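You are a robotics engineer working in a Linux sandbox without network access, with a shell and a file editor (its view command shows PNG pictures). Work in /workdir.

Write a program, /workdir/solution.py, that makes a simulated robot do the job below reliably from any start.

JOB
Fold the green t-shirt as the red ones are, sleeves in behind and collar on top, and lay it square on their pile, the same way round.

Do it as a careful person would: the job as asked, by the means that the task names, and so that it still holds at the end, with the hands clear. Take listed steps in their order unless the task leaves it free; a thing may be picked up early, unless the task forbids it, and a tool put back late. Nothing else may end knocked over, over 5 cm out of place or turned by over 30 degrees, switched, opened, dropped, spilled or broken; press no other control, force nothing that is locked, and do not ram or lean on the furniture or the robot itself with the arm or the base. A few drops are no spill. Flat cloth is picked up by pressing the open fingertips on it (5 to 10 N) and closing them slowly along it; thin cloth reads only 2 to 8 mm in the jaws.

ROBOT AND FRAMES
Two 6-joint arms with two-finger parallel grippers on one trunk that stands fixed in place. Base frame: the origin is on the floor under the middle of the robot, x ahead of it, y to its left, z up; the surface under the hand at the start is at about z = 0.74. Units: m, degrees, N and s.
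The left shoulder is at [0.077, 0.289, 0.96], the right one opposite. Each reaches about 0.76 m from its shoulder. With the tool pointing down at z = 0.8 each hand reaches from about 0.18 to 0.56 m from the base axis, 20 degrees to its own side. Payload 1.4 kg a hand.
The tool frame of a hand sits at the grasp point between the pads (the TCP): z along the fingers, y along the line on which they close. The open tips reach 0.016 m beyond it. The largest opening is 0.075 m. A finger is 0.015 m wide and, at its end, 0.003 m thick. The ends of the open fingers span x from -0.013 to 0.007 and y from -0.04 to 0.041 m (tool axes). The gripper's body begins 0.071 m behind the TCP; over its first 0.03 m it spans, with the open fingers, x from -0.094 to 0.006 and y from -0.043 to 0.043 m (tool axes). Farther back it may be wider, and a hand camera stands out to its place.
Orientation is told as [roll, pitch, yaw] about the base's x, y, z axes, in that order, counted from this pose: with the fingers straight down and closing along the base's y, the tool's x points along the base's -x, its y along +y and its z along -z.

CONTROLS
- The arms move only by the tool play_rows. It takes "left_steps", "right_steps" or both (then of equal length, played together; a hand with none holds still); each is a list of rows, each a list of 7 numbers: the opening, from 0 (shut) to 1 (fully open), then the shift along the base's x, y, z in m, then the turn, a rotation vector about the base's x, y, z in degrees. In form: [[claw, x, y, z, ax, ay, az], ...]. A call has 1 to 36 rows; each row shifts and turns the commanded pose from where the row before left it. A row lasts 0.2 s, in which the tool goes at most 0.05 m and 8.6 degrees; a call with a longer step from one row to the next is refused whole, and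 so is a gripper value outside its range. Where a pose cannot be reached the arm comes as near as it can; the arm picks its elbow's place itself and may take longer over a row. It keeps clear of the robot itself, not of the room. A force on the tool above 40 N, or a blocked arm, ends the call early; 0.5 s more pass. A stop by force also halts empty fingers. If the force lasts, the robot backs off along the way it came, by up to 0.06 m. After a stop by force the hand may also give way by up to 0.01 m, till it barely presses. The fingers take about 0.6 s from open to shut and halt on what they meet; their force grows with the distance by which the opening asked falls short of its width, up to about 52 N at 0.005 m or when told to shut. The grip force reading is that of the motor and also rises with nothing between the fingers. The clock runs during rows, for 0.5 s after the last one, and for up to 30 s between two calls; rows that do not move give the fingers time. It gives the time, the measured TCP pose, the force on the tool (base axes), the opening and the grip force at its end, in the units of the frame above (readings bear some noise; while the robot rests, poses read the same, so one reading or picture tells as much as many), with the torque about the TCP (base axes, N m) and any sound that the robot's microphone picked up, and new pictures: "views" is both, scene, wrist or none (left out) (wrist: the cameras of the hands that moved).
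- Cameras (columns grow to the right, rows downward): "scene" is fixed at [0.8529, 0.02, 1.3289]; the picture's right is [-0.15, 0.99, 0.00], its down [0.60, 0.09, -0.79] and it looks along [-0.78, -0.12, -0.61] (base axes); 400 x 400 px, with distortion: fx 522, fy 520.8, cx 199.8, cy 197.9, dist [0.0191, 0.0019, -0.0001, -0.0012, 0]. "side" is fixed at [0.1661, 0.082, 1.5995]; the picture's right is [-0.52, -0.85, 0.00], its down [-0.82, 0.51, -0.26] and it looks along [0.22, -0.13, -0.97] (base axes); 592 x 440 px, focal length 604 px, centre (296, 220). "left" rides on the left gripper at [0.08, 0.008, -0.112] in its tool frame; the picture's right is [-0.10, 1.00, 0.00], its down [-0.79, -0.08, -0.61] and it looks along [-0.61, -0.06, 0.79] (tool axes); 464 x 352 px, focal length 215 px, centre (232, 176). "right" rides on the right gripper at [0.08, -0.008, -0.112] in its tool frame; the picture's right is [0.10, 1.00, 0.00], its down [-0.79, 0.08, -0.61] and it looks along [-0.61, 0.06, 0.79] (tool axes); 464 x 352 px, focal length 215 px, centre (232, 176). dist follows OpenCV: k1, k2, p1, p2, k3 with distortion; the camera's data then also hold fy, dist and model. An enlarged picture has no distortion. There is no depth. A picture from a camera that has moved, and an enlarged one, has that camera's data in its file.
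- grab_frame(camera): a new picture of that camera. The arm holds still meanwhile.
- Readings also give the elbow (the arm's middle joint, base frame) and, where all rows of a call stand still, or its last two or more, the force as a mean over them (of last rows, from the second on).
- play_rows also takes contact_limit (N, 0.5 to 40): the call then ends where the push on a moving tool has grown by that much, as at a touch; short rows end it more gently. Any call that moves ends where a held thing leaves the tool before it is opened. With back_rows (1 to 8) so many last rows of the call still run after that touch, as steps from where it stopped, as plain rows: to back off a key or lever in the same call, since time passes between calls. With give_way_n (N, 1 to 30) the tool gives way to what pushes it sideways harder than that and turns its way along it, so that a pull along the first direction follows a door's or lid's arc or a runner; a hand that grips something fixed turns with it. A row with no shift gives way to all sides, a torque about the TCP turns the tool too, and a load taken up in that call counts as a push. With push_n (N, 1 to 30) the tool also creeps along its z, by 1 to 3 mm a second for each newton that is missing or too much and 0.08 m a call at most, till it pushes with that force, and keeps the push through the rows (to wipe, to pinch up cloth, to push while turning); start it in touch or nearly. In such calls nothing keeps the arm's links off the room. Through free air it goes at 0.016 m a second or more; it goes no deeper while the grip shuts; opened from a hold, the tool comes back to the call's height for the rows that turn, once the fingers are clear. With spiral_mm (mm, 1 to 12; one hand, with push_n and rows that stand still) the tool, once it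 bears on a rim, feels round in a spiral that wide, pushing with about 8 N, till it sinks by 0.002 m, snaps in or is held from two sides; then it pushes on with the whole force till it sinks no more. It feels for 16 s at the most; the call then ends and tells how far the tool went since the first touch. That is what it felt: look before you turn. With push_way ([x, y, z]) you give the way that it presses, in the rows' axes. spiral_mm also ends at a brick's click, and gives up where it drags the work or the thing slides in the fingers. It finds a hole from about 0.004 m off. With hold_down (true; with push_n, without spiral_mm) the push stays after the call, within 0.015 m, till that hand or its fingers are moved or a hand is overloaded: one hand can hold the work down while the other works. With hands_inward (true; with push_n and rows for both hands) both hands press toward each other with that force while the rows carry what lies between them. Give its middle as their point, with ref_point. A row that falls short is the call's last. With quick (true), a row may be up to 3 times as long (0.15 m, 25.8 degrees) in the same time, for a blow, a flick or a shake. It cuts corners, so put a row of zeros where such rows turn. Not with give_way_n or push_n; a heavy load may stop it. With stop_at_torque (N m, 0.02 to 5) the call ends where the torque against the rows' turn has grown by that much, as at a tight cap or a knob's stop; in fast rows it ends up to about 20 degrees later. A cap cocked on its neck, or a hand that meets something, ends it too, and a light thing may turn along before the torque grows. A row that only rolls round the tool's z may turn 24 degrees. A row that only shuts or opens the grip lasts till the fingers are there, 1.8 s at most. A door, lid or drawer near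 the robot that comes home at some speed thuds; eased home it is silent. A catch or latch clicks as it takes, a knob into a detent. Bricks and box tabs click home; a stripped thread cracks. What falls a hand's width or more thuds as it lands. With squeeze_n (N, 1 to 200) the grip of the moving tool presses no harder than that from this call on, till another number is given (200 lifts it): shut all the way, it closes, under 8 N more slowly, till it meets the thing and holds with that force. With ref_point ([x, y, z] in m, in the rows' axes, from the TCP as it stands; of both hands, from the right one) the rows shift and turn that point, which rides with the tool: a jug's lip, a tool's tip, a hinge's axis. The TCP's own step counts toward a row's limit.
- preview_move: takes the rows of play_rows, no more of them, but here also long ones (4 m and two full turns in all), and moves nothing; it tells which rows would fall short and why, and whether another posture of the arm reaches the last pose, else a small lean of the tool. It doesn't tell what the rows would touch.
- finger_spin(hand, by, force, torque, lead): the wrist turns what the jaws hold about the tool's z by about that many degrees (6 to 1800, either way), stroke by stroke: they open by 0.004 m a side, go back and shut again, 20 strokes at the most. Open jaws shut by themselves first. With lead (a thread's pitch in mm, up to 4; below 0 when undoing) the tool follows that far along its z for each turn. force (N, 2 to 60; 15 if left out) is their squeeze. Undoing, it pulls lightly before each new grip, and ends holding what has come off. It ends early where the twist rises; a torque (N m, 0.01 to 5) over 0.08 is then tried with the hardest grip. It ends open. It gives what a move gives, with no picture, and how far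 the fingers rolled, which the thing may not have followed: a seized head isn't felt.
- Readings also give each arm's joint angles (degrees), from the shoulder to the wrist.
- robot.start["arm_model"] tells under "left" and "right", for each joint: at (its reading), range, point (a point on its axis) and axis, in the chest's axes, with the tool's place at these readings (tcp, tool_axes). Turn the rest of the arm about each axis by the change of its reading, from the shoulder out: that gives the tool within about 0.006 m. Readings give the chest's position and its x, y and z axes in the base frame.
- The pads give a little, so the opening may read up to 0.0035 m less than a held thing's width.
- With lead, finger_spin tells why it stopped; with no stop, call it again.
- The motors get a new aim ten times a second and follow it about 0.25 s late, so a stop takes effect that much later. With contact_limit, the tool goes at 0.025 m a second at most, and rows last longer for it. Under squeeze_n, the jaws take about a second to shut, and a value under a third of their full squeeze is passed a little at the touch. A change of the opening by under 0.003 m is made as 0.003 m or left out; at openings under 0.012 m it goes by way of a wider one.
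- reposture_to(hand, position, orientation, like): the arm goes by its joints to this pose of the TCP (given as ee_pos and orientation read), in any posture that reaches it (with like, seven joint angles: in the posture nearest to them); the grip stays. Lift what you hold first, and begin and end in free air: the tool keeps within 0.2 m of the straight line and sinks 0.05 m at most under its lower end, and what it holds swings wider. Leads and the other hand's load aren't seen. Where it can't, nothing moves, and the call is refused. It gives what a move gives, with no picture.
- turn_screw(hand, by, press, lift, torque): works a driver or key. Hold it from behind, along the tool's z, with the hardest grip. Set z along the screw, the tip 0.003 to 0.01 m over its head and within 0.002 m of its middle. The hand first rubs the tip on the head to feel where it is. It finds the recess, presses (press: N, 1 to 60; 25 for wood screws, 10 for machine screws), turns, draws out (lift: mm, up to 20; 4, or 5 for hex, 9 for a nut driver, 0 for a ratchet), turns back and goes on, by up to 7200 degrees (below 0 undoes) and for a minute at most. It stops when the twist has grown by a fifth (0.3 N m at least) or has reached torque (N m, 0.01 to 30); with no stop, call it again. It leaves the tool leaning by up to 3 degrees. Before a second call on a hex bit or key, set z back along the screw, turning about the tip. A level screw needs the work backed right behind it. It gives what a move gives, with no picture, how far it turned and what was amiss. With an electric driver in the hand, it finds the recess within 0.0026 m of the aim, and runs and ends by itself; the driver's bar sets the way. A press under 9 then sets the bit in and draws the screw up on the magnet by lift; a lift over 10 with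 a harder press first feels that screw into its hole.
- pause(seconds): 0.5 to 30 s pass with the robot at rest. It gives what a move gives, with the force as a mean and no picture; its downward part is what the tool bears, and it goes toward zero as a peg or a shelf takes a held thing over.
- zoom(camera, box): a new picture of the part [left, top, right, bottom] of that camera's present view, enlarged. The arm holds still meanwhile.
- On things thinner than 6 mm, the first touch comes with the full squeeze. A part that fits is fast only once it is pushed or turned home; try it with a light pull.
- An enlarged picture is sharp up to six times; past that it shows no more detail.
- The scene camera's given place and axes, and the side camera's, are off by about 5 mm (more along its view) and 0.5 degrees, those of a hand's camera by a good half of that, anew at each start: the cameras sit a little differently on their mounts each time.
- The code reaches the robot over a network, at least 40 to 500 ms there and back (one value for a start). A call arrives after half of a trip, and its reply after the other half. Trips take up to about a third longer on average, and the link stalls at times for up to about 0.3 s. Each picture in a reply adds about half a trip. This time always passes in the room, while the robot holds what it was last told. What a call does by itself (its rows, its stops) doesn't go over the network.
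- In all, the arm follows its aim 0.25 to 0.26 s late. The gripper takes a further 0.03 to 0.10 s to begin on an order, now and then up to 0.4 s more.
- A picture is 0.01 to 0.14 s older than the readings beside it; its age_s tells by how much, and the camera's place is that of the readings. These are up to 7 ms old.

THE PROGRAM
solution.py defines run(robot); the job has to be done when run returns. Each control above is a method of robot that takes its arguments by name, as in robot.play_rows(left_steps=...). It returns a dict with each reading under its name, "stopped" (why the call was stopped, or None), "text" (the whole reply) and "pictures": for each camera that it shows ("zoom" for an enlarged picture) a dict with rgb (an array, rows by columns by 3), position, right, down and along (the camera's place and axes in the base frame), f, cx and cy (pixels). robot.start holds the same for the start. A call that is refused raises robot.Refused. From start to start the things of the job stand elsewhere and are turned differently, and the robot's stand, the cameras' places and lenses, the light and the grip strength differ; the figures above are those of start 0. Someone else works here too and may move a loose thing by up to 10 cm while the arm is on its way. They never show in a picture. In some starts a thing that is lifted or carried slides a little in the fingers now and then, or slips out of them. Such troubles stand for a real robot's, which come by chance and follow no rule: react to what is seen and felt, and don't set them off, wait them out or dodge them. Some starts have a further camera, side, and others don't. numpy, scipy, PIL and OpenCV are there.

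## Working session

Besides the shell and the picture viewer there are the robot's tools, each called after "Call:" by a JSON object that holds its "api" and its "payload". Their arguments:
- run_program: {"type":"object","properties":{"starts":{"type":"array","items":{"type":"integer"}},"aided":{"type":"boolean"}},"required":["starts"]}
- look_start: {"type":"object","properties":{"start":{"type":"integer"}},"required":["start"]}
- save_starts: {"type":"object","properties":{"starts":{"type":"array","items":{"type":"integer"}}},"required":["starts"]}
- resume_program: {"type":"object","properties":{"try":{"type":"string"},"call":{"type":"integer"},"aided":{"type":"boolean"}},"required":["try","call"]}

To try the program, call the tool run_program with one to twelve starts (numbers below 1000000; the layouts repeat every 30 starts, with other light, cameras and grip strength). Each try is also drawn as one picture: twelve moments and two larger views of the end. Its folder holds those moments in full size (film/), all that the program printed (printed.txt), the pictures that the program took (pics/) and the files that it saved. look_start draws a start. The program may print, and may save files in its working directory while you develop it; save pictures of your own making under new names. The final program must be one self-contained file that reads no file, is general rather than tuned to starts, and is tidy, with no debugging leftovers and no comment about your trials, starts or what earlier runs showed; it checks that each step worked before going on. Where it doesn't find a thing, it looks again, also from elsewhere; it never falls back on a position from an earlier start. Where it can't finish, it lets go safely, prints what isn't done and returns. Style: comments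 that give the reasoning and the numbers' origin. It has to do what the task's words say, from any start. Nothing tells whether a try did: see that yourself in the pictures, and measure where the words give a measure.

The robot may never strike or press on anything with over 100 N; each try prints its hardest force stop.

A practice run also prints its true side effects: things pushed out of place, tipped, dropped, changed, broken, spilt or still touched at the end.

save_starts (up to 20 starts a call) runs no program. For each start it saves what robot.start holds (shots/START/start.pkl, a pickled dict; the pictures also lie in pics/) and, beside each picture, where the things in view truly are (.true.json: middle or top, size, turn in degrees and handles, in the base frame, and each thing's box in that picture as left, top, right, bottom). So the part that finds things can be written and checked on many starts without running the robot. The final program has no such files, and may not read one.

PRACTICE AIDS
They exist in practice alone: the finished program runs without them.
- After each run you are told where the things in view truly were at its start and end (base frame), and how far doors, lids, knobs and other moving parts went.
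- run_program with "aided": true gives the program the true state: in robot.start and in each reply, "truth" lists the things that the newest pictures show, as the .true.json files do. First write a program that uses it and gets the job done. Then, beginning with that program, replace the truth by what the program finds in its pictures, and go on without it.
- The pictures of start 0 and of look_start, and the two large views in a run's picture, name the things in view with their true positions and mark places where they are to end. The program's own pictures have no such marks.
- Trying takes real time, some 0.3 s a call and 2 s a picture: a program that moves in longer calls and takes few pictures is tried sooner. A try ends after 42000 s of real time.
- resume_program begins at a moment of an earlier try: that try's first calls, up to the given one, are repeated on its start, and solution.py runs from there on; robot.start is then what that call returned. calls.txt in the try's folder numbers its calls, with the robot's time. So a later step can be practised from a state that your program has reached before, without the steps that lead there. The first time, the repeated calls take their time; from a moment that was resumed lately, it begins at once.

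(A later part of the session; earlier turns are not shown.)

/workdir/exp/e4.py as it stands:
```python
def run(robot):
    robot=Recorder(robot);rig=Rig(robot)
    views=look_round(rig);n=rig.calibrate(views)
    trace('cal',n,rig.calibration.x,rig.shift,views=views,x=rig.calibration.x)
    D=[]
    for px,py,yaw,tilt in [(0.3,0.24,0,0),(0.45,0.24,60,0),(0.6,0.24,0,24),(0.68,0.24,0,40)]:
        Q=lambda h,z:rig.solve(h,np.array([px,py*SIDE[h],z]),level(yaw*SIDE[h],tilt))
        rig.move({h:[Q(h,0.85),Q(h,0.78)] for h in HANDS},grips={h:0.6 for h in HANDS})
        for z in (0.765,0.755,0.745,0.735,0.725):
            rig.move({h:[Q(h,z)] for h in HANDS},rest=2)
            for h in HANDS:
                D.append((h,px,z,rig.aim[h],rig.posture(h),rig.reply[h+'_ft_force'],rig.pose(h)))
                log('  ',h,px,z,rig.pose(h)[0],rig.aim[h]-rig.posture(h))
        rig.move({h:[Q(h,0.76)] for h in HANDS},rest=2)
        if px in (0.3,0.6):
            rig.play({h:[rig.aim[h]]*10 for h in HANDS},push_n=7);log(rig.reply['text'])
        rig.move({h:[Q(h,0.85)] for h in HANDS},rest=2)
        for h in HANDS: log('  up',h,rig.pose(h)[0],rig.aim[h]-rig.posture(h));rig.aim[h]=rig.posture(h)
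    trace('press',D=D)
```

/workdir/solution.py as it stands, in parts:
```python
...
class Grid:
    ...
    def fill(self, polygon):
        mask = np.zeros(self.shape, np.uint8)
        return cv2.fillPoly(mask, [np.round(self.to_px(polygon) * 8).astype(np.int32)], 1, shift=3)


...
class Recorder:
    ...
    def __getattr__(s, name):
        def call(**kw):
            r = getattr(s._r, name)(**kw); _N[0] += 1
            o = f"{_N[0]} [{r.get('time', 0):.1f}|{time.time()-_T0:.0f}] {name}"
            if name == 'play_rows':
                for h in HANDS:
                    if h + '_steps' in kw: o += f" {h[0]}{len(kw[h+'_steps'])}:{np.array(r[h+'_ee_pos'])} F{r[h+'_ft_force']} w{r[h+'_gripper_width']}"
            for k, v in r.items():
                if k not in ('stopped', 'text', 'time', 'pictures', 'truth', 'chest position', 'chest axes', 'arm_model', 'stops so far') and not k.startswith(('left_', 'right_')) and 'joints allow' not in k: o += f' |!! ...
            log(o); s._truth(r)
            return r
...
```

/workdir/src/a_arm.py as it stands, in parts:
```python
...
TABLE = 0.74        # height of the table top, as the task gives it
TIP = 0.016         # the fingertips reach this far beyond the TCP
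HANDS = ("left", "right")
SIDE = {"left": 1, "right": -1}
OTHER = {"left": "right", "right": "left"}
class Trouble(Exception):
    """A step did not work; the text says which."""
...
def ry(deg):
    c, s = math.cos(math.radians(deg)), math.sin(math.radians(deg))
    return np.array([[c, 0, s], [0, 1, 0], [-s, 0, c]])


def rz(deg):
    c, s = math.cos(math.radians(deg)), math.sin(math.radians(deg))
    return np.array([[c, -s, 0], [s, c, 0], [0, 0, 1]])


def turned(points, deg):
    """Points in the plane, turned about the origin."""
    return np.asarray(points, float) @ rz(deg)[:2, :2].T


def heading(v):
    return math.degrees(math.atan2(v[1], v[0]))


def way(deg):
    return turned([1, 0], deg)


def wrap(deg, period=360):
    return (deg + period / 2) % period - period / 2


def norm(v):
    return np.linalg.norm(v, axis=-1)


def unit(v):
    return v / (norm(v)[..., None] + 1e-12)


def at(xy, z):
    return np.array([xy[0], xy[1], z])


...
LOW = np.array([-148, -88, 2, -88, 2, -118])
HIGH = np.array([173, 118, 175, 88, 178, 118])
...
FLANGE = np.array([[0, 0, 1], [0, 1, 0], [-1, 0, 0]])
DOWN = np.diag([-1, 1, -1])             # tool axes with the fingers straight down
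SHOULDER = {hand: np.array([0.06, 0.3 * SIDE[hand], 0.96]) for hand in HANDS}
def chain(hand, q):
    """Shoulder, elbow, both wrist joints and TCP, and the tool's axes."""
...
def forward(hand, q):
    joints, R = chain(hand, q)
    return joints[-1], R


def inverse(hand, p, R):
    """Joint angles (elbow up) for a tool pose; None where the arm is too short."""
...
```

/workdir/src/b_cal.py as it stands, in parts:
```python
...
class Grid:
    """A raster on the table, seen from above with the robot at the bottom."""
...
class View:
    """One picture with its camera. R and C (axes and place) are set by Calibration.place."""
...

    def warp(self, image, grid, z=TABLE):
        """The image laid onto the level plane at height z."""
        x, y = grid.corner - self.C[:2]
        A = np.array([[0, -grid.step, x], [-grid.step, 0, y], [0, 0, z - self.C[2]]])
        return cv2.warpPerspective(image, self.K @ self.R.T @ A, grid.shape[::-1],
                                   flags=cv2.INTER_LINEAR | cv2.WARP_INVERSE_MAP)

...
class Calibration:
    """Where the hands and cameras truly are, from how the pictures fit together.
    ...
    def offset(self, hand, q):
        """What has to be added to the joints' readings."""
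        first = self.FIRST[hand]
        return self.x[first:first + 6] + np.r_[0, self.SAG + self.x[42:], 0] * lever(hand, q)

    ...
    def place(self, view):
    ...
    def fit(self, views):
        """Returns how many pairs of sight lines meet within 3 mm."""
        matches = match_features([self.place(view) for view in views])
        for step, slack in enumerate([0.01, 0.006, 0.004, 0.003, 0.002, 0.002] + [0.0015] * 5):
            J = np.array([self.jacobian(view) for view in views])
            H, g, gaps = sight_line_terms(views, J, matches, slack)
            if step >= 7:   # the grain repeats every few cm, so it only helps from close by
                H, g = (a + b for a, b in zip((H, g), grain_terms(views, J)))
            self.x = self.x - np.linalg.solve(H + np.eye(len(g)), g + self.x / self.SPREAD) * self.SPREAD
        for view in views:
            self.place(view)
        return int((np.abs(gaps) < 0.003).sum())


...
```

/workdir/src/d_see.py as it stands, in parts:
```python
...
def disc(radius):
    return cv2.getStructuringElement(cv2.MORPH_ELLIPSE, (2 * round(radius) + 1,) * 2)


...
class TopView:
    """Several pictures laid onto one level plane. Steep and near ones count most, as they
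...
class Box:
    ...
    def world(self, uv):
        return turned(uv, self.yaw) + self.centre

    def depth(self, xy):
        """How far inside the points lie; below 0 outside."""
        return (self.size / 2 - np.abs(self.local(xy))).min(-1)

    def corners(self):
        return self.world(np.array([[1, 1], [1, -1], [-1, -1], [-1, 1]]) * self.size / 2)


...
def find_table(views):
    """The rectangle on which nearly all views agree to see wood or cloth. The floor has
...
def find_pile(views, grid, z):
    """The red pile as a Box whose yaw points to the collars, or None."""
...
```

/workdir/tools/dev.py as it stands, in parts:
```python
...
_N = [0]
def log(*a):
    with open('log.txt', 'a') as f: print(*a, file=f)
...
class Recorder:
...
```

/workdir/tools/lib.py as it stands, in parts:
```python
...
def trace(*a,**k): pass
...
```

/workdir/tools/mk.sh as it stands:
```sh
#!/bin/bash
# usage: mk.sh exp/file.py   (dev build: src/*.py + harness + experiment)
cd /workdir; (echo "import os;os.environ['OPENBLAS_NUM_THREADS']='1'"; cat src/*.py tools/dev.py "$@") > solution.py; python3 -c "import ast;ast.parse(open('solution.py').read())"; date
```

```bash
cd /workdir && python3 - <<'E'
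s=open('src/a_arm.py').read()
s=s.replace("TIP = 0.016         # the fingertips reach this far beyond the TCP\n","")
s=s.replace('''DOWN = np.diag''','''TIP = np.array([-0.003, 0, 0.016])      # from the TCP to the middle of the fingertips
CAMERA = np.array([0.08, 0, -0.112])    # from the TCP to the hand's camera
DOWN = np.diag''')
s+='''

def body(hand, q):
    """Balls (centres, radii) that cover the arm from the elbow on, and the gripper."""
    (_, elbow, wrist, centre, tcp), R = chain(hand, q)
    gripper = np.array([[0, 0, -0.01], [-0.01, 0, -0.05], [-0.02, 0, -0.09], [-0.06, 0, -0.1], CAMERA])
    return (np.vstack([np.linspace(elbow, wrist, 5), centre, tcp + gripper @ R.T]),
            np.array([0.05] * 6 + [0.03, 0.04, 0.05, 0.05, 0.03]))


def gap(postures):
    """The least distance between the two arms."""
    (a, a_radii), (b, b_radii) = (body(hand, postures[hand]) for hand in HANDS)
    return (norm(a[:, None] - b) - a_radii[:, None] - b_radii).min()


def strain(hand, q, force):
    """How far beyond q the motors must aim for the fingertips to push with `force`.
    The joints are springs: 80 N m a radian in the arm, 10 in the wrist."""
    def tip(q):
        p, R = forward(hand, q)
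        return p + R @ TIP
    travel = np.array([tip(q + step) - tip(q) for step in np.eye(6) * 0.01]) / math.radians(0.01)
    return np.degrees(travel @ force / [80, 80, 80, 10, 10, 10])
'''
open('src/a_arm.py','w').write(s)

s=open('src/b_cal.py').read()
s=s.replace('''    def warp(self, image''','''    def hide(self, centres, radii):
        """Leaves out the parts of the picture that balls cover."""
        for (x, y, z), radius in zip((centres - self.C) @ self.R, radii):
            if z > 0.03:
                middle = np.round((self.K @ [x / z, y / z, 1])[:2]).astype(int)
                cv2.circle(self.free, middle, round(self.K[0, 0] * radius * math.hypot(x, y, z) / z**2), 0, -1)

    def warp(self, image''')
s=s.replace("[0.0015] * 5","[0.0015] * 4")
open('src/b_cal.py','w').write(s)
E
cat > src/c_rig.py <<'E'


# ---------------------------------------------------------------- moving

def leaning(hand, p, yaw, tilt):
    """Tool axes for fingers closing across `yaw`, their tips swung out from the shoulder."""
    out = heading(p - SHOULDER[hand])
    return rz(out) @ ry(-tilt) @ rz(yaw - out) @ DOWN


def level(yaw, tilt):
    """Tool axes with both fingertips equally high, swung out along `yaw`."""
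    return rz(yaw) @ ry(-tilt) @ DOWN


class Rig:
    """The robot with its calibration. Postures (q) are joint readings;
    poses are the true place of the fingertips and the tool's true axes."""

    def __init__(self, robot):
        self.robot, self.reply = robot, robot.start
        self.calibration = Calibration()
        self.shift = {hand: np.zeros(3) for hand in HANDS}
        self.aim = {hand: self.posture(hand) for hand in HANDS}     # what the motors were last told
        self.grip = {hand: float(self.width(hand) > 0.02) for hand in HANDS}
        self.walls = []     # pairs of a point on the wall and its normal into the room

    def posture(self, hand):
        return np.delete(self.reply[hand + "_joint angles"], 2)

    def width(self, hand):
        return self.reply[hand + "_gripper_width"]

    def pose(self, hand, q=None):
        q = self.posture(hand) if q is None else q
        p, R = forward(hand, q + self.calibration.offset(hand, q))
        return p + R @ TIP + self.shift[hand], R

    def tip(self, hand, q=None):
        return self.pose(hand, q)[0]

    def allowed(self, hand, q):
        """Inside the joints' ranges, short of the straight elbow (where small steps
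        swing the joints), and 3 cm off the walls."""
        if (q < LOW + 2).any() or (q > HIGH - 2).any() or q[2] < 26:
            return False
        centres, radii = body(hand, q)
        return all(((centres[:, :2] - point) @ normal - radii).min() > 0.03 for point, normal in self.walls)

    def solve(self, hand, p, R):
        """The posture for a true pose, or None."""
        q = inverse(hand, p - R @ TIP - self.shift[hand], R)
        if q is None:
            return None
        q = q - self.calibration.offset(hand, q)
        return q if self.allowed(hand, q) else None

    def least_tilt(self, hand, p, axes, least, most):
        """The least tilt for which `axes(tilt)` can be had at p, with its posture."""
        step = 8
        for tilt in np.r_[np.arange(least, most, step), most]:
            q = self.solve(hand, p, axes(tilt))
            if q is not None:
                while tilt > least and step > 1:
                    step /= 2
                    less = self.solve(hand, p, axes(tilt - step))
                    tilt, q = (tilt, q) if less is None else (tilt - step, less)
                return tilt, q
        return None, None

    def reach(self, hand, p, yaw, least=0):
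        """A posture for carrying, as upright as may be. `yaw` is kept as far as the wrist turns."""
        out = heading(p - SHOULDER[hand])
        yaw = out + np.clip(wrap(yaw - out), -105, 105)
        return self.least_tilt(hand, p, lambda tilt: leaning(hand, p, yaw, tilt), least, 110)[1]

    def calibrate(self, views):
        count = self.calibration.fit(views)
        self.shift = {hand: self.calibration.shift(hand) for hand in HANDS}
        return count

    def view(self, camera, picture=None):
        if picture is None:
            picture = self.robot.grab_frame(camera=camera)["pictures"][camera]
        view = self.calibration.place(View(camera, picture, self.posture(camera) if camera in HANDS else None))
        for hand in set(HANDS) - {camera}:
            view.hide(*body(hand, self.posture(hand)))
        return view

    def wrist_views(self):
        """The hand cameras' pictures that came with the last move."""
        return [self.view(hand, self.reply["pictures"][hand]) for hand in HANDS if hand in self.reply["pictures"]]

    def rows(self, hand, postures, grips):
        poses = [forward(hand, q) for q in (self.aim[hand], *postures)]
        return [[float(grip), *(p1 - p0).tolist(), *Rotation.from_matrix(R1 @ R0.T).as_rotvec(degrees=True).tolist()]
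                for (p0, R0), (p1, R1), grip in zip(poses, poses[1:], grips)]

    def play(self, postures, grips=None, views="none", **options):
        """Plays one row for each posture (hand -> list). True if all rows were played."""
        count = len(next(iter(postures.values())))
        grips = {hand: np.broadcast_to((grips or {}).get(hand, self.grip[hand]), count) for hand in postures}
        for first in range(0, count, 36):
            part = slice(first, first + 36)
            steps = {hand + "_steps": self.rows(hand, postures[hand][part], grips[hand][part]) for hand in postures}
            rows = np.vstack(list(steps.values()))
            quick = bool(norm(rows[:, 1:4]).max() > 0.0495 or norm(rows[:, 4:]).max() > 8.5)
            self.reply = self.robot.play_rows(views=views if part.stop >= count else "none", quick=quick,
                                              **steps, **options)
            for hand in postures:
                self.aim[hand], self.grip[hand] = postures[hand][part][-1], float(grips[hand][part][-1])
            if self.reply["stopped"] or "is now the measured one" in self.reply["text"]:
                self.aim.update({hand: self.posture(hand) for hand in postures})
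                return False
        return True

    def spaced(self, routes, speed):
        """Routes (hand -> equally many postures) cut into rows at about `speed` m/s.
        The joints go straight from posture to posture, so they stay in their ranges."""
        if any(q is None for route in routes.values() for q in route):
            raise Trouble("a place on the way is out of reach")
        routes = {hand: np.array([self.aim[hand], *route]) for hand, route in routes.items()}
        knots = np.arange(len(next(iter(routes.values()))))
        fine = np.linspace(0, knots[-1], 4 * knots[-1] + 1)
        rows = np.full(len(fine) - 1, 1e-4)
        for hand, route in routes.items():
            poses = [forward(hand, q) for q in np.array([np.interp(fine, knots, joint) for joint in route.T]).T]
            shift = norm(np.diff([p for p, _ in poses], axis=0))
            turns = Rotation.from_matrix([R for _, R in poses])
            turn = np.degrees((turns[1:] * turns[:-1].inv()).magnitude())
            rows = np.maximum(rows, np.maximum(shift / (0.2 * speed), turn / min(20, max(8, 45 * speed))))
        clock = np.r_[0, np.cumsum(rows)]
        stops = np.interp(np.linspace(0, clock[-1], math.ceil(clock[-1]) + 1)[1:], clock, fine)
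        return {hand: list(np.array([np.interp(stops, knots, joint) for joint in route.T]).T)
                for hand, route in routes.items()}

    def move(self, routes, speed=0.24, grips=None, rest=0, **options):
        postures = {hand: path + path[-1:] * rest for hand, path in self.spaced(routes, speed).items()}
        return self.play(postures, grips, **options)
E
cat > src/e_work.py <<'E'


# ---------------------------------------------------------------- the work place

# Postures for the first look round: high, low and far, with the wrist turned
# each way, so that every joint's offset shows. They keep within 0.47 m of the
# robot's middle, since walls aren't known yet, and the hands 0.25 m apart.
LOOK_ROUND = np.array([
    [22, 10, 89, 79, 90, 6], [18, 24, 80, 70, 90, 30], [4, 10, 70, 85, 70, 100], [4, 30, 60, 86, 90, 110],
    [-10, 25, 70, 80, 65, 90], [-22, 8, 88, 82, 90, 35], [0, -11, 91, 80, 90, 0], [8, 40, 56, 60, 90, 0],
    [15, 22, 94, 60, 100, -35], [20, 10, 70, 85, 110, -70], [10, 20, 65, 85, 120, -90], [10, 30, 60, 86, 90, -110],
    [-15, 23, 76, 72, 90, -40], [20, 5, 88, 84, 90, 20]], float)
PARKED = np.array([-5, -5, 95, 80, 90, 0], float)      # high, drawn in, before its own shoulder
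PRESS = 7           # N on the cloth, the middle of what the task names
HOVER = 0.1         # the fingertips travel this high, clear of a heap
OPENING = 0.6       # 45 mm, which gathers a small fold and not a bunch


class Outlooks:
    """The postures from which a hand can look at the table, to choose from."""

    def __init__(self, rig, hand, sample):
        self.rig, self.hand, shapes = rig, hand, []
        for out, z in itertools.product((0.2, 0.28, 0.36, 0.44, 0.52), (0.92, 0.99, 1.06, 1.13)):
            q = rig.reach(hand, at(SHOULDER[hand] + [out, 0, 0], z), 0)
            wrists = [(90, 0), (90, 45), (90, -45), (90, 90), (90, -90), (65, 90), (115, -90), (45, 90), (135, -90)]
            shapes += [np.r_[0, q[1:4], wrist] for wrist in wrists if q is not None]
        p0, R0 = forward(hand, sample.q)
        poses = [forward(hand, q) for q in shapes]
        C = np.array([p + R @ R0.T @ (sample.C - p0) for p, R in poses]) - SHOULDER[hand]
        R = np.array([R @ R0.T @ sample.R for _, R in poses])
        swings = np.arange(-70, 71, 10)
        self.q = np.vstack([np.add(shapes, [swing, 0, 0, 0, 0, 0]) for swing in swings])
        self.C = np.vstack([C @ rz(-SIDE[hand] * swing).T for swing in swings]) + SHOULDER[hand]
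        self.R = np.vstack([rz(-SIDE[hand] * swing) @ R for swing in swings])
        self.K = sample.K
        self.free = cv2.erode(cv2.fillPoly(np.ones_like(sample.free), [View.GRIPPER], 0), disc(14), borderValue=0)

    def best(self, xy, have, other):
        """The posture that adds most to how well the points are seen, and how well that is."""
        sight = np.c_[xy, np.full(len(xy), TABLE)] - self.C[:, None]
        h = sight @ self.R @ self.K.T
        u, v = np.moveaxis((h[..., :2] / np.maximum(h[..., 2:], 0.01)).astype(int), -1, 0)
        well = self.free[v.clip(0, len(self.free) - 1), u.clip(0, self.free.shape[1] - 1)] * (h[..., 2] > 0)
        well = np.maximum(have, well * (0.5 + 0.5 / (1 + 2 * (sight[..., :2]**2).sum(2) / sight[..., 2]**2)))
        travel = np.abs(self.q - self.rig.aim[self.hand]).max(1)
        for k in np.argsort(travel / 3000 - well.mean(1)):
            if self.rig.allowed(self.hand, self.q[k]) and gap({self.hand: self.q[k], OTHER[self.hand]: other}) > 0.1:
                return self.q[k], well[k]
        raise Trouble("no place to look from")


class Bench:
    """The robot at its table: looking, pinching and carrying."""

    def __init__(self, robot):
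        self.rig = rig = Rig(robot)
        views = []
        for q in LOOK_ROUND:
            rig.move({hand: [q] for hand in HANDS}, 0.45, {hand: 0 for hand in HANDS}, rest=1, views="wrist")
            views += rig.wrist_views()
        count = rig.calibrate(views + [rig.view(name) for name in ("scene", "side") if name in robot.start["pictures"]])
        self.table = find_table(views)
        self.pile = find_pile(views, Grid((0.5, 0), (0.6, 1), 0.004), TABLE + 0.03)
        # A wall may stand at any side of the table but those which the robot reaches over.
        for k in range(4):
            normal = way(self.table.yaw + 90 * k)
            point = self.table.centre - normal * self.table.size[k % 2] / 2
            if min((SHOULDER[hand][:2] - point) @ normal for hand in HANDS) > 0.2:
                rig.walls.append((point, normal))
        self.outlooks = {hand: Outlooks(rig, hand, next(v for v in views if v.camera == hand)) for hand in HANDS}
        self.grid = Grid((0.45, 0), (0.42, 0.75), 0.003)
        self.top = TopView(views, self.grid, slant=1)
        trace("room", count, rig.shift, vars(self.table), vars(self.pile), views=views, x=rig.calibration.x, table=self.table, pile=self.pile)
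        self.touch_table()

    def touch_table(self):
        """Pictures leave the fingertips' height some millimetres in doubt; a touch settles it."""
        rig, spots = self.rig, {}
        xy = self.grid.xy[::8, ::8].reshape(-1, 2).astype(float)
        room = np.minimum(self.table.depth(xy), -self.pile.depth(xy))
        room = np.minimum(room, norm(xy - self.top.outline.mean(0)) - 0.16)
        for hand in HANDS:
            merit = np.minimum(room, 0.12) - 0.3 * norm(xy - SHOULDER[hand][:2] - [0.33, -0.08 * SIDE[hand]])
            merit[[any(norm(p - spot.xy) < 0.25 for spot in spots.values()) for p in xy]] = -9
            k = merit.argmax()
            spot = self.spot(hand, xy[k], heading(xy[k] - SHOULDER[hand][:2]))
            if spot and room[k] > 0.03:
                spots[hand] = spot
        rig.move({hand: [spot.above(HOVER), spot.above(0.025)] for hand, spot in spots.items()}, 0.35)
        rig.move({hand: [spot.above(-0.018)] for hand, spot in spots.items()}, 0.025, rest=1)
        for hand, spot in spots.items():
            miss = rig.tip(hand)[2] - rig.tip(hand, spot.above(0))[2]
            trace("touch", hand, spot.xy, spot.tilt, miss)
            rig.shift[hand][2] -= np.clip(miss, -0.015, 0.015)
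        rig.move({hand: [spot.above(HOVER)] for hand, spot in spots.items()}, 0.35)

    def look(self, xy, hands=HANDS, tag="look"):
        """A top view of the shirt, from where the points xy are seen best."""
        rig, views, well = self.rig, [], np.zeros(len(xy))
        for _ in range(3):
            postures = dict(rig.aim, **{hand: PARKED for hand in hands})
            for hand in hands:
                postures[hand], well = self.outlooks[hand].best(xy, well, postures[OTHER[hand]])
            rig.move({hand: [postures[hand]] for hand in hands}, 0.45, {hand: 0 for hand in hands}, 1, views="wrist")
            views += rig.wrist_views()
            if (well > 0).mean() > 0.95:
                break
        self.top = TopView(views, self.grid)
        trace(tag, len(views), round(self.top.area, 4), views=views, outline=self.top.outline, tips={h: rig.tip(h) for h in HANDS})
        return self.top

    def spot(self, hand, xy, yaw, z=TABLE, stray=90):
        """How a hand can stand on a point with its fingers closing across `yaw`, or
        up to `stray` off that; None if it can't. Beyond 42 degrees of tilt the
        camera would meet the table."""
        out, found = heading(xy - SHOULDER[hand][:2]), []
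        for turn in sorted(np.arange(-stray, stray + 1, 15), key=abs):
            if found and abs(turn) > min(spot.cost for spot in found):
                break
            angle = out + wrap(yaw + turn - out, 180)
            tilt, _ = self.rig.least_tilt(hand, at(xy, z + 0.02), lambda tilt: level(angle, tilt), 0, 40)
            if tilt is not None:
                spot = Spot(self.rig, hand, xy, z, angle, tilt + 2 * (tilt > 0), abs(turn) + 1.2 * tilt)
                found += [spot] * all(spot.above(height) is not None for height in (-0.02, 0, 0.02, HOVER))
        return min(found, key=lambda spot: spot.cost, default=None)

    def pinch(self, spots, opening=OPENING, press=PRESS, clear=0.02):
        """Presses the open fingertips on the cloth and closes them slowly along it."""
        rig = self.rig
        grips = {hand: opening for hand in spots}
        rig.move({hand: [spot.above(HOVER)] for hand, spot in spots.items()}, 0.45, grips, views="wrist")
        trace("hover", views=rig.wrist_views(), spots={h: (s.xy, s.yaw, s.tilt) for h, s in spots.items()})
        rows = {}
        for hand, spot in spots.items():
            on = spot.above(0.002)
            pressing = on + strain(hand, on, [0, 0, -press])
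            rows[hand] = [spot.above(height) for height in (0.06, 0.035, clear, 0.012, 0.007, 0.002)]
            rows[hand] += [(on + pressing) / 2] + [pressing] * 7
        closing = np.r_[[1] * 9, 0.75, 0.5, 0.25, 0, 0] * opening
        rig.play(rows, {hand: closing for hand in spots})
        trace("pinched", {h: (rig.tip(h), s.xy, round(s.yaw), s.tilt, rig.width(h)) for h, s in spots.items()})
        return all(rig.width(hand) > 0.001 for hand in spots)


class Spot:
    """A point for the fingertips, with the hand's stance over it."""

    def __init__(self, rig, hand, xy, z, yaw, tilt, cost):
        self.rig, self.hand, self.xy, self.z, self.yaw, self.tilt, self.cost = rig, hand, xy, z, yaw, tilt, cost

    def above(self, height):
        """The posture with the tips' lower corner (10 mm off their middle) so high above the point."""
        p = at(self.xy, self.z + height + 0.01 * math.sin(math.radians(self.tilt)))
        q = self.rig.solve(self.hand, p, level(self.yaw, self.tilt))
        return self.rig.reach(self.hand, p, self.yaw, self.tilt) if q is None and height > 0.02 else q
E
cat > exp/e5.py <<'E'
def variant():
    import re
    m=re.search(r'start(\d+)',os.getcwd()); log('cwd',os.getcwd())
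    return int(m.group(1)) if m else 0
def snap(rig,tag):
    for c in ('scene','side'):
        if c in rig.robot.start['pictures']:
            cv2.imwrite(f's_{_N[0]:03d}_{tag}_{c}.jpg',rig.robot.grab_frame(camera=c)['pictures'][c]['rgb'][...,::-1])
def corner(top,direction,inset=0.02):
    tip=top.outline[(top.outline@direction).argmax()]
    pts=top.grid.xy[top.shirt];near=pts[norm(pts-tip)<0.05]
    inward=unit(near.mean(0)-tip)
    return tip+inset*inward,heading(inward)
def band(a,b,half,step=0.05):
    d=unit(b-a);n=turned(d,90)
    return np.array([a+d*s+n*t for s in np.arange(0,norm(b-a)+1e-6,step) for t in np.linspace(-half,half,int(2*half/step)+1)])
def trail(B,hand,y0,release):
    rig=B.rig;s=SIDE[hand];o=OTHER[hand]
    H=np.array([0.52,y0-s*0.03,TABLE+0.62]);E=np.array([0.30,y0+s*0.36,TABLE+0.16])
    p=rig.tip(hand);rad=lambda p:heading(p-SHOULDER[hand])
    up=p+[0,0,0.08];mid=at((p+H)/2,TABLE+0.3)
    path=rig.spaced({hand:[rig.reach(hand,up,heading(-rig.pose(hand)[1][:,0])),rig.reach(hand,mid,rad(mid)),rig.reach(hand,H,rad(H))]},0.35)[hand]
    path+=path[-1:]*2;n=len(path)
    k=4 if release else 0
    oq=[rig.aim[o]]*(k+3*release)+list(np.linspace(rig.aim[o],PARKED,n-k-3*release+1)[1:])
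    rig.play({hand:path,o:oq},{o:[0]*k+[0.6]*(n-k)})
    trace('hung',hand,rig.width(hand));snap(rig,'hung')
    if rig.width(hand)<0.001: return None
    rig.move({hand:[rig.reach(hand,p,rad(p)) for p in np.linspace(H,E,6)[1:]]},0.3)
    d=unit(H[:2]-E[:2])
    top=B.look(band(H[:2]+0.06*d,H[:2]-0.3*d,0.12),[o],'trail')
    xy,yaw=corner(top,d)
    L=norm(xy-E[:2])+0.55*0.16
    trace('tip',xy,yaw,L)
    if not B.pinch({o:B.spot(o,xy,yaw)}): return None
    return L
def spread(B,y0,L,drop,xf,xn,tag):
    rig=B.rig
    def Q(x,z,L,yaws=None): return {h:rig.reach(h,np.array([x,y0+SIDE[h]*L/2,z]),0) for h in HANDS}
    up={h:rig.reach(h,at(rig.tip(h),max(rig.tip(h)[2],TABLE+0.08)),heading(-rig.pose(h)[1][:,0])) for h in HANDS}
    mid=Q(0.45,TABLE+0.25,L-0.12);z=TABLE+drop+0.05;hi=Q(xf,z,L-0.04)
    rig.move({h:[up[h],mid[h],hi[h]] for h in HANDS},0.3)
    for k in range(6):
        want=L+0.0+0.025*k;q=Q(xf,z,want);rig.move({h:[q[h]] for h in HANDS},0.1)
        got=norm(rig.tip('left')-rig.tip('right'));trace('stretch',round(want,3),round(got,4),[rig.width(h) for h in HANDS])
        if want-got>0.025 or min(rig.width(h) for h in HANDS)<0.001:break
    snap(rig,tag)
    if min(rig.width(h) for h in HANDS)<0.001: return None
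    L=got
    qs=[Q(x,z,L+0.005) for x,z in np.linspace([xf,z],[xn,TABLE+0.02],7)[1:]]
    rig.move({h:[q[h] for q in qs] for h in HANDS},0.24)
    return L
def run(robot):
    V=variant()
    robot=Recorder(robot);B=Bench(robot);rig=B.rig
    y0=float(np.clip(0,B.pile.centre[1]+0.4,B.table.corners()[:,1].max()-0.28));xn=B.table.corners()[:,0].min()+0.04
    top=B.top;c=top.outline.mean(0)
    ang=(int(c[0]*1e4)%12)*30
    xy,yaw=corner(top,way(ang))
    sp=min([s for s in (B.spot(h,xy,yaw) for h in HANDS) if s],key=lambda s:s.cost+100*norm(xy-SHOULDER[s.hand][:2]))
    hand=sp.hand;trace('first',ang,hand,y0,xn)
    rig.move({OTHER[hand]:[PARKED]},0.45)
    if not B.pinch({hand:sp}): return
    L=trail(B,hand,y0,False)
    if not L: return
    hand=OTHER[hand]
    L=trail(B,hand,y0,True)
    if not L: return
    L=spread(B,y0,L,0.35,xn+0.40,xn+0.02,'diag')
    if not L: return
    ends={h:rig.tip(h)[:2] for h in HANDS}
    rig.play({h:[rig.aim[h]]*2+[rig.reach(h,at(ends[h],TABLE+z),0) for z in (0.05,0.09)] for h in HANDS},{h:0.6 for h in HANDS})
    top=B.look(band(np.array([xn-0.02,y0]),np.array([xn+0.45,y0]),0.32),tag='diag')
    snap(rig,'diaglaid')
    far,yaw=corner(top,way(0))
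    h=min(HANDS,key=lambda h:norm(ends[h]-far));o=OTHER[h]
    xy,yaw2=corner(top,np.array([-0.4,SIDE[o]]))
    trace('sleeves',h,far,xy)
    if not B.pinch({h:B.spot(h,far,yaw),o:B.spot(o,xy,yaw2)}): return
    L=spread(B,y0,norm(far-xy),0.45,xn+0.48,xn+0.02,'flat')
    if not L: return
    ends={h:rig.tip(h)[:2] for h in HANDS}
    rig.play({h:[rig.aim[h]]*2+[rig.reach(h,at(ends[h],TABLE+z),0) for z in (0.05,0.09)] for h in HANDS},{h:0.6 for h in HANDS})
    top=B.look(band(np.array([xn-0.04,y0]),np.array([xn+0.5,y0]),0.3),tag='flat')
    snap(rig,'flatlaid')
E
sed -i 's/^def run(robot):/def run(robot):/' exp/e5.py; tools/mk.sh exp/e5.py
```

```text
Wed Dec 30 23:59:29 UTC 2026
```

```bash
cd /workdir && cat > tools/mock.py <<'E'
# kinematic stand-in for the robot: catches crashes, refused rows and unreachable poses. usage: mock.py room_id
import sys,os,shutil
src=open('/workdir/solution.py').read()
os.makedirs('/tmp/mock',exist_ok=True);shutil.rmtree('/tmp/mock');os.makedirs('/tmp/mock');os.chdir('/tmp/mock')
exec(compile(src,'/workdir/solution.py','exec'))
Calibration.SAG=0;Calibration.fit=lambda s,v:([s.place(x) for x in v],1000)[1]
LAY={'0':((0.41,-0.431),0,(0.44,0.03)),'2':((0.51,-0.73),0,(0.47,-0.3)),'9':((0.36,-0.48),0,(0.33,-0.03)),'27':((0.46,-0.73),0,(0.48,-0.35)),
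 '10':((0.126,-0.595),-45,(0.39,-0.32)),'16':((0.725,-0.08),45,(0.45,0.225)),'25':((0.80,-0.15),45,(0.54,0.12)),'20':((0.731,0.41),90,(0.32,0.36))}
class Mock:
    class Refused(Exception): pass
    def __init__(s,lay):
        c,yaw,heap=LAY[lay];s.pile=Box(c,yaw,(0.229,0.189));s.table=Box(s.pile.world([0.185,0.35]),yaw,(0.8,1.12))
        s.g=Grid((0.5,0),1.2,0.003);s.shape=np.array([[.1,0],[.05,.09],[-.04,.11],[-.12,.02],[-.08,-.07],[.04,-.12]])+heap
        s.cmd={h:forward(h,np.array([30,15,85,78,90,30.])) for h in HANDS};s.w={h:0.075 for h in HANDS};s.t=0;s.hold={h:0 for h in HANDS};s.paint();s.start=s.reply(HANDS)
    def paint(s):
        im=np.zeros(s.g.shape+(3,),np.uint8)+np.uint8([120,118,115]);im[s.g.fill(s.table.corners())>0]=(200,160,105)
        im[s.g.fill(s.pile.corners())>0]=(150,55,55);im[s.g.fill(Box(s.pile.world([-.04,0]),s.pile.yaw,(.09,.03)).corners())>0]=(220,220,215)
        im[s.g.fill(s.shape)>0]=(60,92,60)
        if getattr(s,'print_',None) is not None: im[s.g.fill(s.print_)>0]=(220,220,215)
        s.im=im
    def actual(s,h):
        p,R=s.cmd[h];low=(p+R@TIP)[2]-0.01*math.hypot(R[0,2],R[1,2])
        return p+[0,0,max(0,TABLE-low)],R
    def pic(s,h):
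        p,R=s.actual(h);k=SIDE[h]
        along=unit(R@[-0.61,-0.06*k,0.79]);right=unit(R@[-0.1*k,1,0]);right=unit(right-along*(right@along));down=np.cross(along,right)
        C=p+R@[0.08,0.008*k,-0.112];K=np.array([[215,0,231.5],[0,215,175.5],[0,0,1]]);x,y=s.g.corner-C[:2]
        A=np.array([[0,-s.g.step,x],[-s.g.step,0,y],[0,0,TABLE-C[2]]])
        rgb=cv2.warpPerspective(s.im,K@np.array([right,down,along])@A,(464,352))
        return dict(rgb=rgb,position=C,right=right,down=down,along=along,f=215,cx=232,cy=176)
    def reply(s,cams=()):
        r=dict(time=s.t,stopped=None,text='',pictures={h:s.pic(h) for h in cams})
        for h in HANDS:
            p,R=s.actual(h);q=inverse(h,p,R)
            r[h+'_ee_pos']=p;r[h+'_joint angles']=np.insert(q,2,0);r[h+'_gripper_width']=s.w[h];r[h+'_ft_force']=[0,0,0]
        return r
    def grab_frame(s,camera): return s.reply([camera])
    def pause(s,seconds): s.t+=seconds;return s.reply()
    def play_rows(s,views='none',quick=False,**kw):
        st={h:np.array(kw[h+'_steps']) for h in HANDS if h+'_steps' in kw};n={len(v) for v in st.values()};assert len(n)==1;n=n.pop();assert 1<=n<=36
        for i in range(n):
            for h,v in st.items():
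                r=v[i];m=3 if quick else 1;assert 0<=r[0]<=1 and norm(r[1:4])<=0.05*m and norm(r[4:])<=8.6*m,r
                p,R=s.cmd[h];s.cmd[h]=(p+r[1:4],Rotation.from_rotvec(r[4:],degrees=True).as_matrix()@R)
                q=inverse(h,*s.cmd[h])
                if q is None or (q<LOW-.01).any() or (q>HIGH+.01).any(): print('!! out of range',h,i,q,s.cmd[h][0])
                if r[0]>0.05: s.w[h]=r[0]*0.075;s.hold[h]=0
                elif s.w[h]>0.004: s.hold[h]=s.cmd[h][0][2]<0.83;s.w[h]=0.003*s.hold[h]
                c,rad=body(h,inverse(h,*s.actual(h)))
                if (c[7:,2]-rad[7:]).min()<TABLE-0.012: print('!! low',h,(c[:,2]-rad).round(3))
            g=gap({h:inverse(h,*s.actual(h)) for h in HANDS})
            if g<0.01: print('!! arms near',round(g,3),_N[0],i)
        s.t+=n*0.2+0.6
        return s.reply(list(st) if views!='none' else ())
M=Mock(sys.argv[1])
_tr=trace
def trace(tag,*a,**d):
    _tr(tag,*a)
    if 'mock_hook' in globals(): mock_hook(M,tag,a,d);M.paint()
try: run(M)
finally:
    if len(sys.argv)>2: print(open('log.txt').read())
    print('time',M.t,'calls',_N[0],'cpu',time.process_time())
E
cat >> exp/e5.py <<'E'
def mock_hook(M,tag,a,d):
    if tag=='hung': M.shape=np.array([[.5,0],[.46,.05],[.3,.2*SIDE[a[0]]],[.44,-.05]])
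    if tag=='stretch':
        M.n=getattr(M,'n',0)+1
        M.shape=np.array([[.26,.27],[.6,.08],[.5,-.1],[.26,-.27]])
E
tools/mk.sh exp/e5.py; python3 tools/mock.py 0 v | cut -c1-220 | tail -70; for l in 2 9 27; do python3 tools/mock.py $l 2>&1 | tail -5; done
```

```text
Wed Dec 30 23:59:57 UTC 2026
   # first 90 left 0.0 0.23599999999999996
18 [25.6|2] play_rows r3:[ 0.299 -0.321  1.039] F[0, 0, 0] w0.0
19 [27.0|2] play_rows l4:[0.409 0.125 0.856] F[0, 0, 0] w0.045
   # hover
20 [30.4|2] play_rows l14:[0.401 0.126 0.756] F[0, 0, 0] w0.003
   # pinched {'left': (array([0.401, 0.123, 0.74 ]), array([0.41 , 0.122]), -75, np.int64(0), np.float64(0.003))}
21 [33.4|2] play_rows l12:[ 0.507 -0.021  1.356] F[0, 0, 0] w0.003 r12:[ 0.299 -0.321  1.039] F[0, 0, 0] w0.045
   # hung left 0.003
22 [36.2|2] play_rows l11:[0.297 0.359 0.916] F[0, 0, 0] w0.003
23 [38.0|2] play_rows r6:[0.459 0.058 1.125] F[0, 0, 0] w0.0
24 [39.4|2] play_rows r4:[ 0.558 -0.1    1.125] F[0, 0, 0] w0.0
   # trail 2 0.0124
   # tip [ 0.444 -0.028] 81.13552211305029 0.5021123574117061
25 [41.6|2] play_rows r8:[ 0.444 -0.031  0.856] F[0, 0, 0] w0.045
   # hover
26 [45.0|2] play_rows r14:[ 0.434 -0.034  0.756] F[0, 0, 0] w0.003
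   # pinched {'right': (array([ 0.434, -0.032,  0.74 ]), array([ 0.444, -0.028]), 81, np.int64(0), np.float64(0.003))}
27 [48.0|2] play_rows l12:[0.299 0.321 1.039] F[0, 0, 0] w0.045 r12:[0.507 0.021 1.356] F[0, 0, 0] w0.003
   # hung right 0.003
28 [50.8|2] play_rows r11:[ 0.297 -0.359  0.916] F[0, 0, 0] w0.003
29 [52.6|2] play_rows l6:[ 0.459 -0.058  1.125] F[0, 0, 0] w0.0
30 [54.0|2] play_rows l4:[0.558 0.1   1.125] F[0, 0, 0] w0.0
   # trail 2 0.0081
   # tip [0.462 0.028] -89.36969557424655 0.5085475856822773
31 [56.4|2] play_rows l9:[0.462 0.031 0.856] F[0, 0, 0] w0.045
   # hover
32 [59.8|2] play_rows l14:[0.452 0.034 0.756] F[0, 0, 0] w0.003
   # pinched {'left': (array([0.451, 0.032, 0.74 ]), array([0.462, 0.028]), -89, np.int64(0), np.float64(0.003))}
33 [63.0|3] play_rows l13:[0.621 0.236 1.146] F[0, 0, 0] w0.003 r13:[ 0.621 -0.236  1.146] F[0, 0, 0] w0.003
34 [63.8|3] play_rows l1:[0.621 0.255 1.146] F[0, 0, 0] w0.003 r1:[ 0.621 -0.255  1.146] F[0, 0, 0] w0.003
   # stretch 0.509 0.5085 [np.float64(0.003), np.float64(0.003)]
35 [64.6|3] play_rows l1:[0.621 0.267 1.146] F[0, 0, 0] w0.003 r1:[ 0.621 -0.267  1.146] F[0, 0, 0] w0.003
   # stretch 0.534 0.5335 [np.float64(0.003), np.float64(0.003)]
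36 [65.4|3] play_rows l1:[0.621 0.28  1.146] F[0, 0, 0] w0.003 r1:[ 0.621 -0.28   1.146] F[0, 0, 0] w0.003
   # stretch 0.559 0.5585 [np.float64(0.003), np.float64(0.003)]
37 [66.2|3] play_rows l1:[0.621 0.292 1.146] F[0, 0, 0] w0.003 r1:[ 0.621 -0.292  1.146] F[0, 0, 0] w0.003
   # stretch 0.584 0.5835 [np.float64(0.003), np.float64(0.003)]
38 [67.0|3] play_rows l1:[0.621 0.304 1.146] F[0, 0, 0] w0.003 r1:[ 0.621 -0.304  1.146] F[0, 0, 0] w0.003
   # stretch 0.609 0.6085 [np.float64(0.003), np.float64(0.003)]
39 [67.8|3] play_rows l1:[0.621 0.316 1.146] F[0, 0, 0] w0.003 r1:[ 0.621 -0.316  1.146] F[0, 0, 0] w0.003
   # stretch 0.634 0.6335 [np.float64(0.003), np.float64(0.003)]
40 [70.8|3] play_rows l12:[0.253 0.319 0.776] F[0, 0, 0] w0.003 r12:[ 0.253 -0.319  0.776] F[0, 0, 0] w0.003
41 [72.2|3] play_rows l4:[0.253 0.319 0.846] F[0, 0, 0] w0.045 r4:[ 0.253 -0.319  0.846] F[0, 0, 0] w0.045
42 [74.4|3] play_rows l8:[0.26  0.331 1.149] F[0, 0, 0] w0.0 r8:[ 0.383 -0.086  1.194] F[0, 0, 0] w0.0
43 [76.0|3] play_rows l5:[0.415 0.146 1.194] F[0, 0, 0] w0.0 r5:[ 0.437 -0.21   1.194] F[0, 0, 0] w0.0
   # diag 4 0.1053
   # sleeves left [0.575 0.075] [ 0.272 -0.249]
44 [78.2|3] play_rows l8:[0.567 0.076 0.858] F[0, 0, 0] w0.045 r8:[ 0.271 -0.252  0.856] F[0, 0, 0] w0.045
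   # hover
45 [81.6|3] play_rows l14:[0.544 0.081 0.757] F[0, 0, 0] w0.003 r14:[ 0.267 -0.249  0.756] F[0, 0, 0] w0.003
   # pinched {'left': (array([0.551, 0.084, 0.743]), array([0.575, 0.075]), 17, np.float64(21.0), np.float64(0.003)), 'right': (array([ 0.268, -0.246,  0.74 ]), array([ 0.272, -0.249]), 65, np.int64(0), np.float64(0.003)
46 [84.8|3] play_rows l13:[0.7   0.204 1.238] F[0, 0, 0] w0.003 r13:[ 0.7   -0.204  1.238] F[0, 0, 0] w0.003
47 [85.6|3] play_rows l1:[0.7   0.223 1.238] F[0, 0, 0] w0.003 r1:[ 0.7   -0.223  1.238] F[0, 0, 0] w0.003
   # stretch 0.443 0.4432 [np.float64(0.003), np.float64(0.003)]
48 [86.4|3] play_rows l1:[0.7   0.235 1.238] F[0, 0, 0] w0.003 r1:[ 0.7   -0.235  1.238] F[0, 0, 0] w0.003
   # stretch 0.468 0.4682 [np.float64(0.003), np.float64(0.003)]
49 [87.2|3] play_rows l1:[0.7   0.248 1.238] F[0, 0, 0] w0.003 r1:[ 0.7   -0.248  1.238] F[0, 0, 0] w0.003
   # stretch 0.493 0.4932 [np.float64(0.003), np.float64(0.003)]
50 [88.0|3] play_rows l1:[0.7   0.26  1.238] F[0, 0, 0] w0.003 r1:[ 0.7   -0.26   1.238] F[0, 0, 0] w0.003
   # stretch 0.518 0.5182 [np.float64(0.003), np.float64(0.003)]
51 [88.8|3] play_rows l1:[0.7   0.272 1.238] F[0, 0, 0] w0.003 r1:[ 0.7   -0.272  1.238] F[0, 0, 0] w0.003
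   # stretch 0.543 0.5432 [np.float64(0.003), np.float64(0.003)]
52 [89.6|3] play_rows l1:[0.7   0.284 1.238] F[0, 0, 0] w0.003 r1:[ 0.7   -0.284  1.238] F[0, 0, 0] w0.003
   # stretch 0.568 0.5682 [np.float64(0.003), np.float64(0.003)]
53 [93.0|3] play_rows l14:[0.253 0.287 0.776] F[0, 0, 0] w0.003 r14:[ 0.253 -0.287  0.776] F[0, 0, 0] w0.003
54 [94.4|3] play_rows l4:[0.253 0.287 0.846] F[0, 0, 0] w0.045 r4:[ 0.253 -0.287  0.846] F[0, 0, 0] w0.045
55 [96.6|3] play_rows l8:[0.353 0.201 1.234] F[0, 0, 0] w0.0 r8:[ 0.392 -0.075  1.12 ] F[0, 0, 0] w0.0
   # flat 2 0.0604

time 96.59999999999998 calls 55 cpu 3.609953363
           ~~~~~~^^^^^^^
  File "/workdir/solution.py", line 849, in corner
    tip=top.outline[(top.outline@direction).argmax()]
                    ~~~~~~~~~~~~~~~~~~~~~~~~~~~~~~^^
ValueError: attempt to get argmax of an empty sequence
time 95.19999999999999 calls 54 cpu 2.427455934
           ~~~~~~^^^^^^^
  File "/workdir/solution.py", line 849, in corner
    tip=top.outline[(top.outline@direction).argmax()]
                    ~~~~~~~~~~~~~~~~~~~~~~~~~~~~~~^^
ValueError: attempt to get argmax of an empty sequence
```

```bash
cd /workdir && python3 - <<'E'
s=open('src/e_work.py').read()
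s=s.replace('''            on = spot.above(0.002)
            pressing = on + strain(hand, on, [0, 0, -press])
            rows[hand] = [spot.above(height) for height in (0.06, 0.035, clear, 0.012, 0.007, 0.002)]
            rows[hand] += [(on + pressing) / 2] + [pressing] * 7
        closing = np.r_[[1] * 9, 0.75, 0.5, 0.25, 0, 0] * opening
''','''            rows[hand] = [spot.above(height) for height in (0.055, 0.028, 0.014, 0.007, 0.002, -0.002)]
            push = strain(hand, rows[hand][-1], [0, 0, -press])
            rows[hand] += [rows[hand][-1] + share * push for share in [0.2, 0.55] + [1] * 7]
        closing = np.r_[[1] * 10, 0.75, 0.5, 0.25, 0, 0] * opening
''').replace(", clear=0.02","")
open('src/e_work.py','w').write(s)
E
tools/mk.sh exp/e5.py; python3 tools/mock.py 2 v 2>&1| cut -c1-200 | sed -n 15,30p;python3 tools/mock.py 27 v 2>&1| cut -c1-200 | sed -n 15,30p
```

```text
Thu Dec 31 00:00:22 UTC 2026
14 [19.2|0] play_rows l4:[0.301 0.196 1.028] F[0, 0, 0] w0.0 r4:[ 0.301 -0.196  1.028] F[0, 0, 0] w0.0
   # room 1000 {'left': array([0., 0., 0.]), 'right': array([0., 0., 0.])} {'centre': array([ 0.692, -0.32 ]), 'yaw': 0, 'size': array([0.8  , 1.008])} {'centre': array([ 0.49 , -0.698]), 'yaw': 0.0, 
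15 [21.2|2] play_rows l7:[0.412 0.056 0.781] F[0, 0, 0] w0.0 r7:[ 0.643 -0.094  0.782] F[0, 0, 0] w0.0
16 [23.8|2] play_rows l10:[0.412 0.056 0.756] F[0, 0, 0] w0.0 r10:[ 0.643 -0.094  0.757] F[0, 0, 0] w0.0
   # touch left [0.414 0.054] 0 3.3306690738754696e-16
   # touch right [ 0.654 -0.09 ] 34 4.440892098500626e-16
17 [24.8|2] play_rows l2:[0.412 0.056 0.856] F[0, 0, 0] w0.0 r2:[ 0.643 -0.094  0.857] F[0, 0, 0] w0.0
   # first 60 right -0.09600000000000003 0.3319999999999999
18 [26.4|2] play_rows l5:[0.299 0.321 1.039] F[0, 0, 0] w0.0
19 [27.6|2] play_rows r3:[ 0.505 -0.228  0.856] F[0, 0, 0] w0.045
   # hover
20 [31.2|2] play_rows r15:[ 0.496 -0.227  0.756] F[0, 0, 0] w0.003
   # pinched {'right': (array([ 0.497, -0.225,  0.74 ]), array([ 0.507, -0.226]), 52, np.int64(0), np.float64(0.003))}
21 [34.2|2] play_rows l12:[0.299 0.321 1.039] F[0, 0, 0] w0.045 r12:[ 0.506 -0.073  1.358] F[0, 0, 0] w0.003
   # hung right 0.003
22 [37.0|2] play_rows r11:[ 0.297 -0.454  0.916] F[0, 0, 0] w0.003
14 [19.2|0] play_rows l4:[0.301 0.196 1.028] F[0, 0, 0] w0.0 r4:[ 0.301 -0.196  1.028] F[0, 0, 0] w0.0
   # room 1000 {'left': array([0., 0., 0.]), 'right': array([0., 0., 0.])} {'centre': array([ 0.644, -0.32 ]), 'yaw': 0, 'size': array([0.8  , 1.008])} {'centre': array([ 0.444, -0.698]), 'yaw': 0.0, 
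15 [20.8|2] play_rows l5:[0.388 0.056 0.781] F[0, 0, 0] w0.0 r5:[ 0.315 -0.187  0.781] F[0, 0, 0] w0.0
16 [23.4|2] play_rows l10:[0.388 0.056 0.756] F[0, 0, 0] w0.0 r10:[ 0.315 -0.187  0.756] F[0, 0, 0] w0.0
   # touch left [0.39  0.054] 0 0.0
   # touch right [ 0.318 -0.186] 0 2.220446049250313e-16
17 [24.4|2] play_rows l2:[0.388 0.056 0.856] F[0, 0, 0] w0.0 r2:[ 0.315 -0.187  0.856] F[0, 0, 0] w0.0
   # first 330 right -0.09600000000000003 0.284
18 [25.8|2] play_rows l4:[0.299 0.321 1.039] F[0, 0, 0] w0.0
19 [27.4|2] play_rows r5:[ 0.514 -0.442  0.856] F[0, 0, 0] w0.045
   # hover
20 [31.0|2] play_rows r15:[ 0.504 -0.441  0.756] F[0, 0, 0] w0.003
   # pinched {'right': (array([ 0.505, -0.444,  0.74 ]), array([ 0.516, -0.444]), -62, np.int64(0), np.float64(0.003))}
21 [34.4|2] play_rows l14:[0.299 0.321 1.039] F[0, 0, 0] w0.045 r14:[ 0.506 -0.073  1.358] F[0, 0, 0] w0.003
   # hung right 0.003
22 [37.2|2] play_rows r11:[ 0.297 -0.454  0.916] F[0, 0, 0] w0.003
```

```bash
cd /workdir && python3 tools/mock.py 2 v 2>&1| cut -c1-200 | sed -n 31,70p
```

```text
23 [39.0|1] play_rows l7:[ 0.382 -0.114  1.194] F[0, 0, 0] w0.0
   # trail 1 0.0082
   # tip [0.461 0.028] -85.6236974383594 0.5979814592565136
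24 [41.0|2] play_rows l7:[0.46  0.031 0.856] F[0, 0, 0] w0.045
   # hover
25 [44.6|2] play_rows l15:[0.45  0.034 0.756] F[0, 0, 0] w0.003
   # pinched {'left': (array([0.45 , 0.032, 0.74 ]), array([0.461, 0.028]), -86, np.int64(0), np.float64(0.003))}
26 [47.6|2] play_rows l12:[ 0.509 -0.116  1.353] F[0, 0, 0] w0.003 r12:[ 0.299 -0.321  1.039] F[0, 0, 0] w0.045
   # hung left 0.003
27 [50.4|2] play_rows l11:[0.297 0.264 0.916] F[0, 0, 0] w0.003
28 [52.0|2] play_rows r5:[ 0.44  -0.044  1.195] F[0, 0, 0] w0.0
   # trail 1 0.0

time 52.0 calls 28 cpu 2.007384622
Traceback (most recent call last):
  File "/workdir/tools/mock.py", line 60, in <module>
    try: run(M)
         ~~~^^^
  File "/workdir/solution.py", line 905, in run
    L=trail(B,hand,y0,True)
  File "/workdir/solution.py", line 870, in trail
    xy,yaw=corner(top,d)
           ~~~~~~^^^^^^^
  File "/workdir/solution.py", line 848, in corner
    tip=top.outline[(top.outline@direction).argmax()]
                    ~~~~~~~~~~~~~~~~~~~~~~~~~~~~~~^^
ValueError: attempt to get argmax of an empty sequence
```

```bash
cd /workdir && python3 - <<'E'
s=open('src/b_cal.py').read()
a=s.index("        for (x, y, z), radius in zip");b=s.index("    def warp(self")
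s=s[:a]+'''        u, v = np.meshgrid(*(np.arange(2, side, 4) for side in self.free.shape[::-1]))
        rays = unit(np.dstack([u, v, np.ones_like(u)]) @ np.linalg.inv(self.K).T @ self.R.T)
        along = (rays @ (centres - self.C).T).clip(0)
        covered = (norm(centres - self.C)**2 - along**2 < (radii + 0.015)**2).any(2)
        self.free[cv2.resize(covered.astype(np.uint8), self.free.shape[::-1]) > 0] = 0

'''+s[b:]
open('src/b_cal.py','w').write(s)
E
tools/mk.sh exp/e5.py; for l in 0 2 9 27; do python3 tools/mock.py $l 2>&1 | tail -5; done
```

```text
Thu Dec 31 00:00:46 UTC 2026
time 97.59999999999998 calls 55 cpu 3.36203698
    postures = {hand: path + path[-1:] * rest for hand, path in self.spaced(routes, speed).items()}
                                                                ~~~~~~~~~~~^^^^^^^^^^^^^^^
  File "/workdir/solution.py", line 510, in spaced
    raise Trouble("a place on the way is out of reach")
Trouble: a place on the way is out of reach
time 95.79999999999998 calls 54 cpu 3.046070573
time 92.59999999999997 calls 52 cpu 2.951329825
```

```bash
cd /workdir && sed -i 's/0.45,xn+0.48,xn+0.02/0.45,min(0.75,xn+0.48),min(0.27,xn+0.02)/; s/0.35,xn+0.40,xn+0.02/0.35,min(0.70,xn+0.40),min(0.30,xn+0.02)/' exp/e5.py && tools/mk.sh exp/e5.py; python3 tools/mock.py 2 2>&1 | tail -3
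```

```text
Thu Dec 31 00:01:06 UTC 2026
time 94.79999999999997 calls 52 cpu 2.804476074
```

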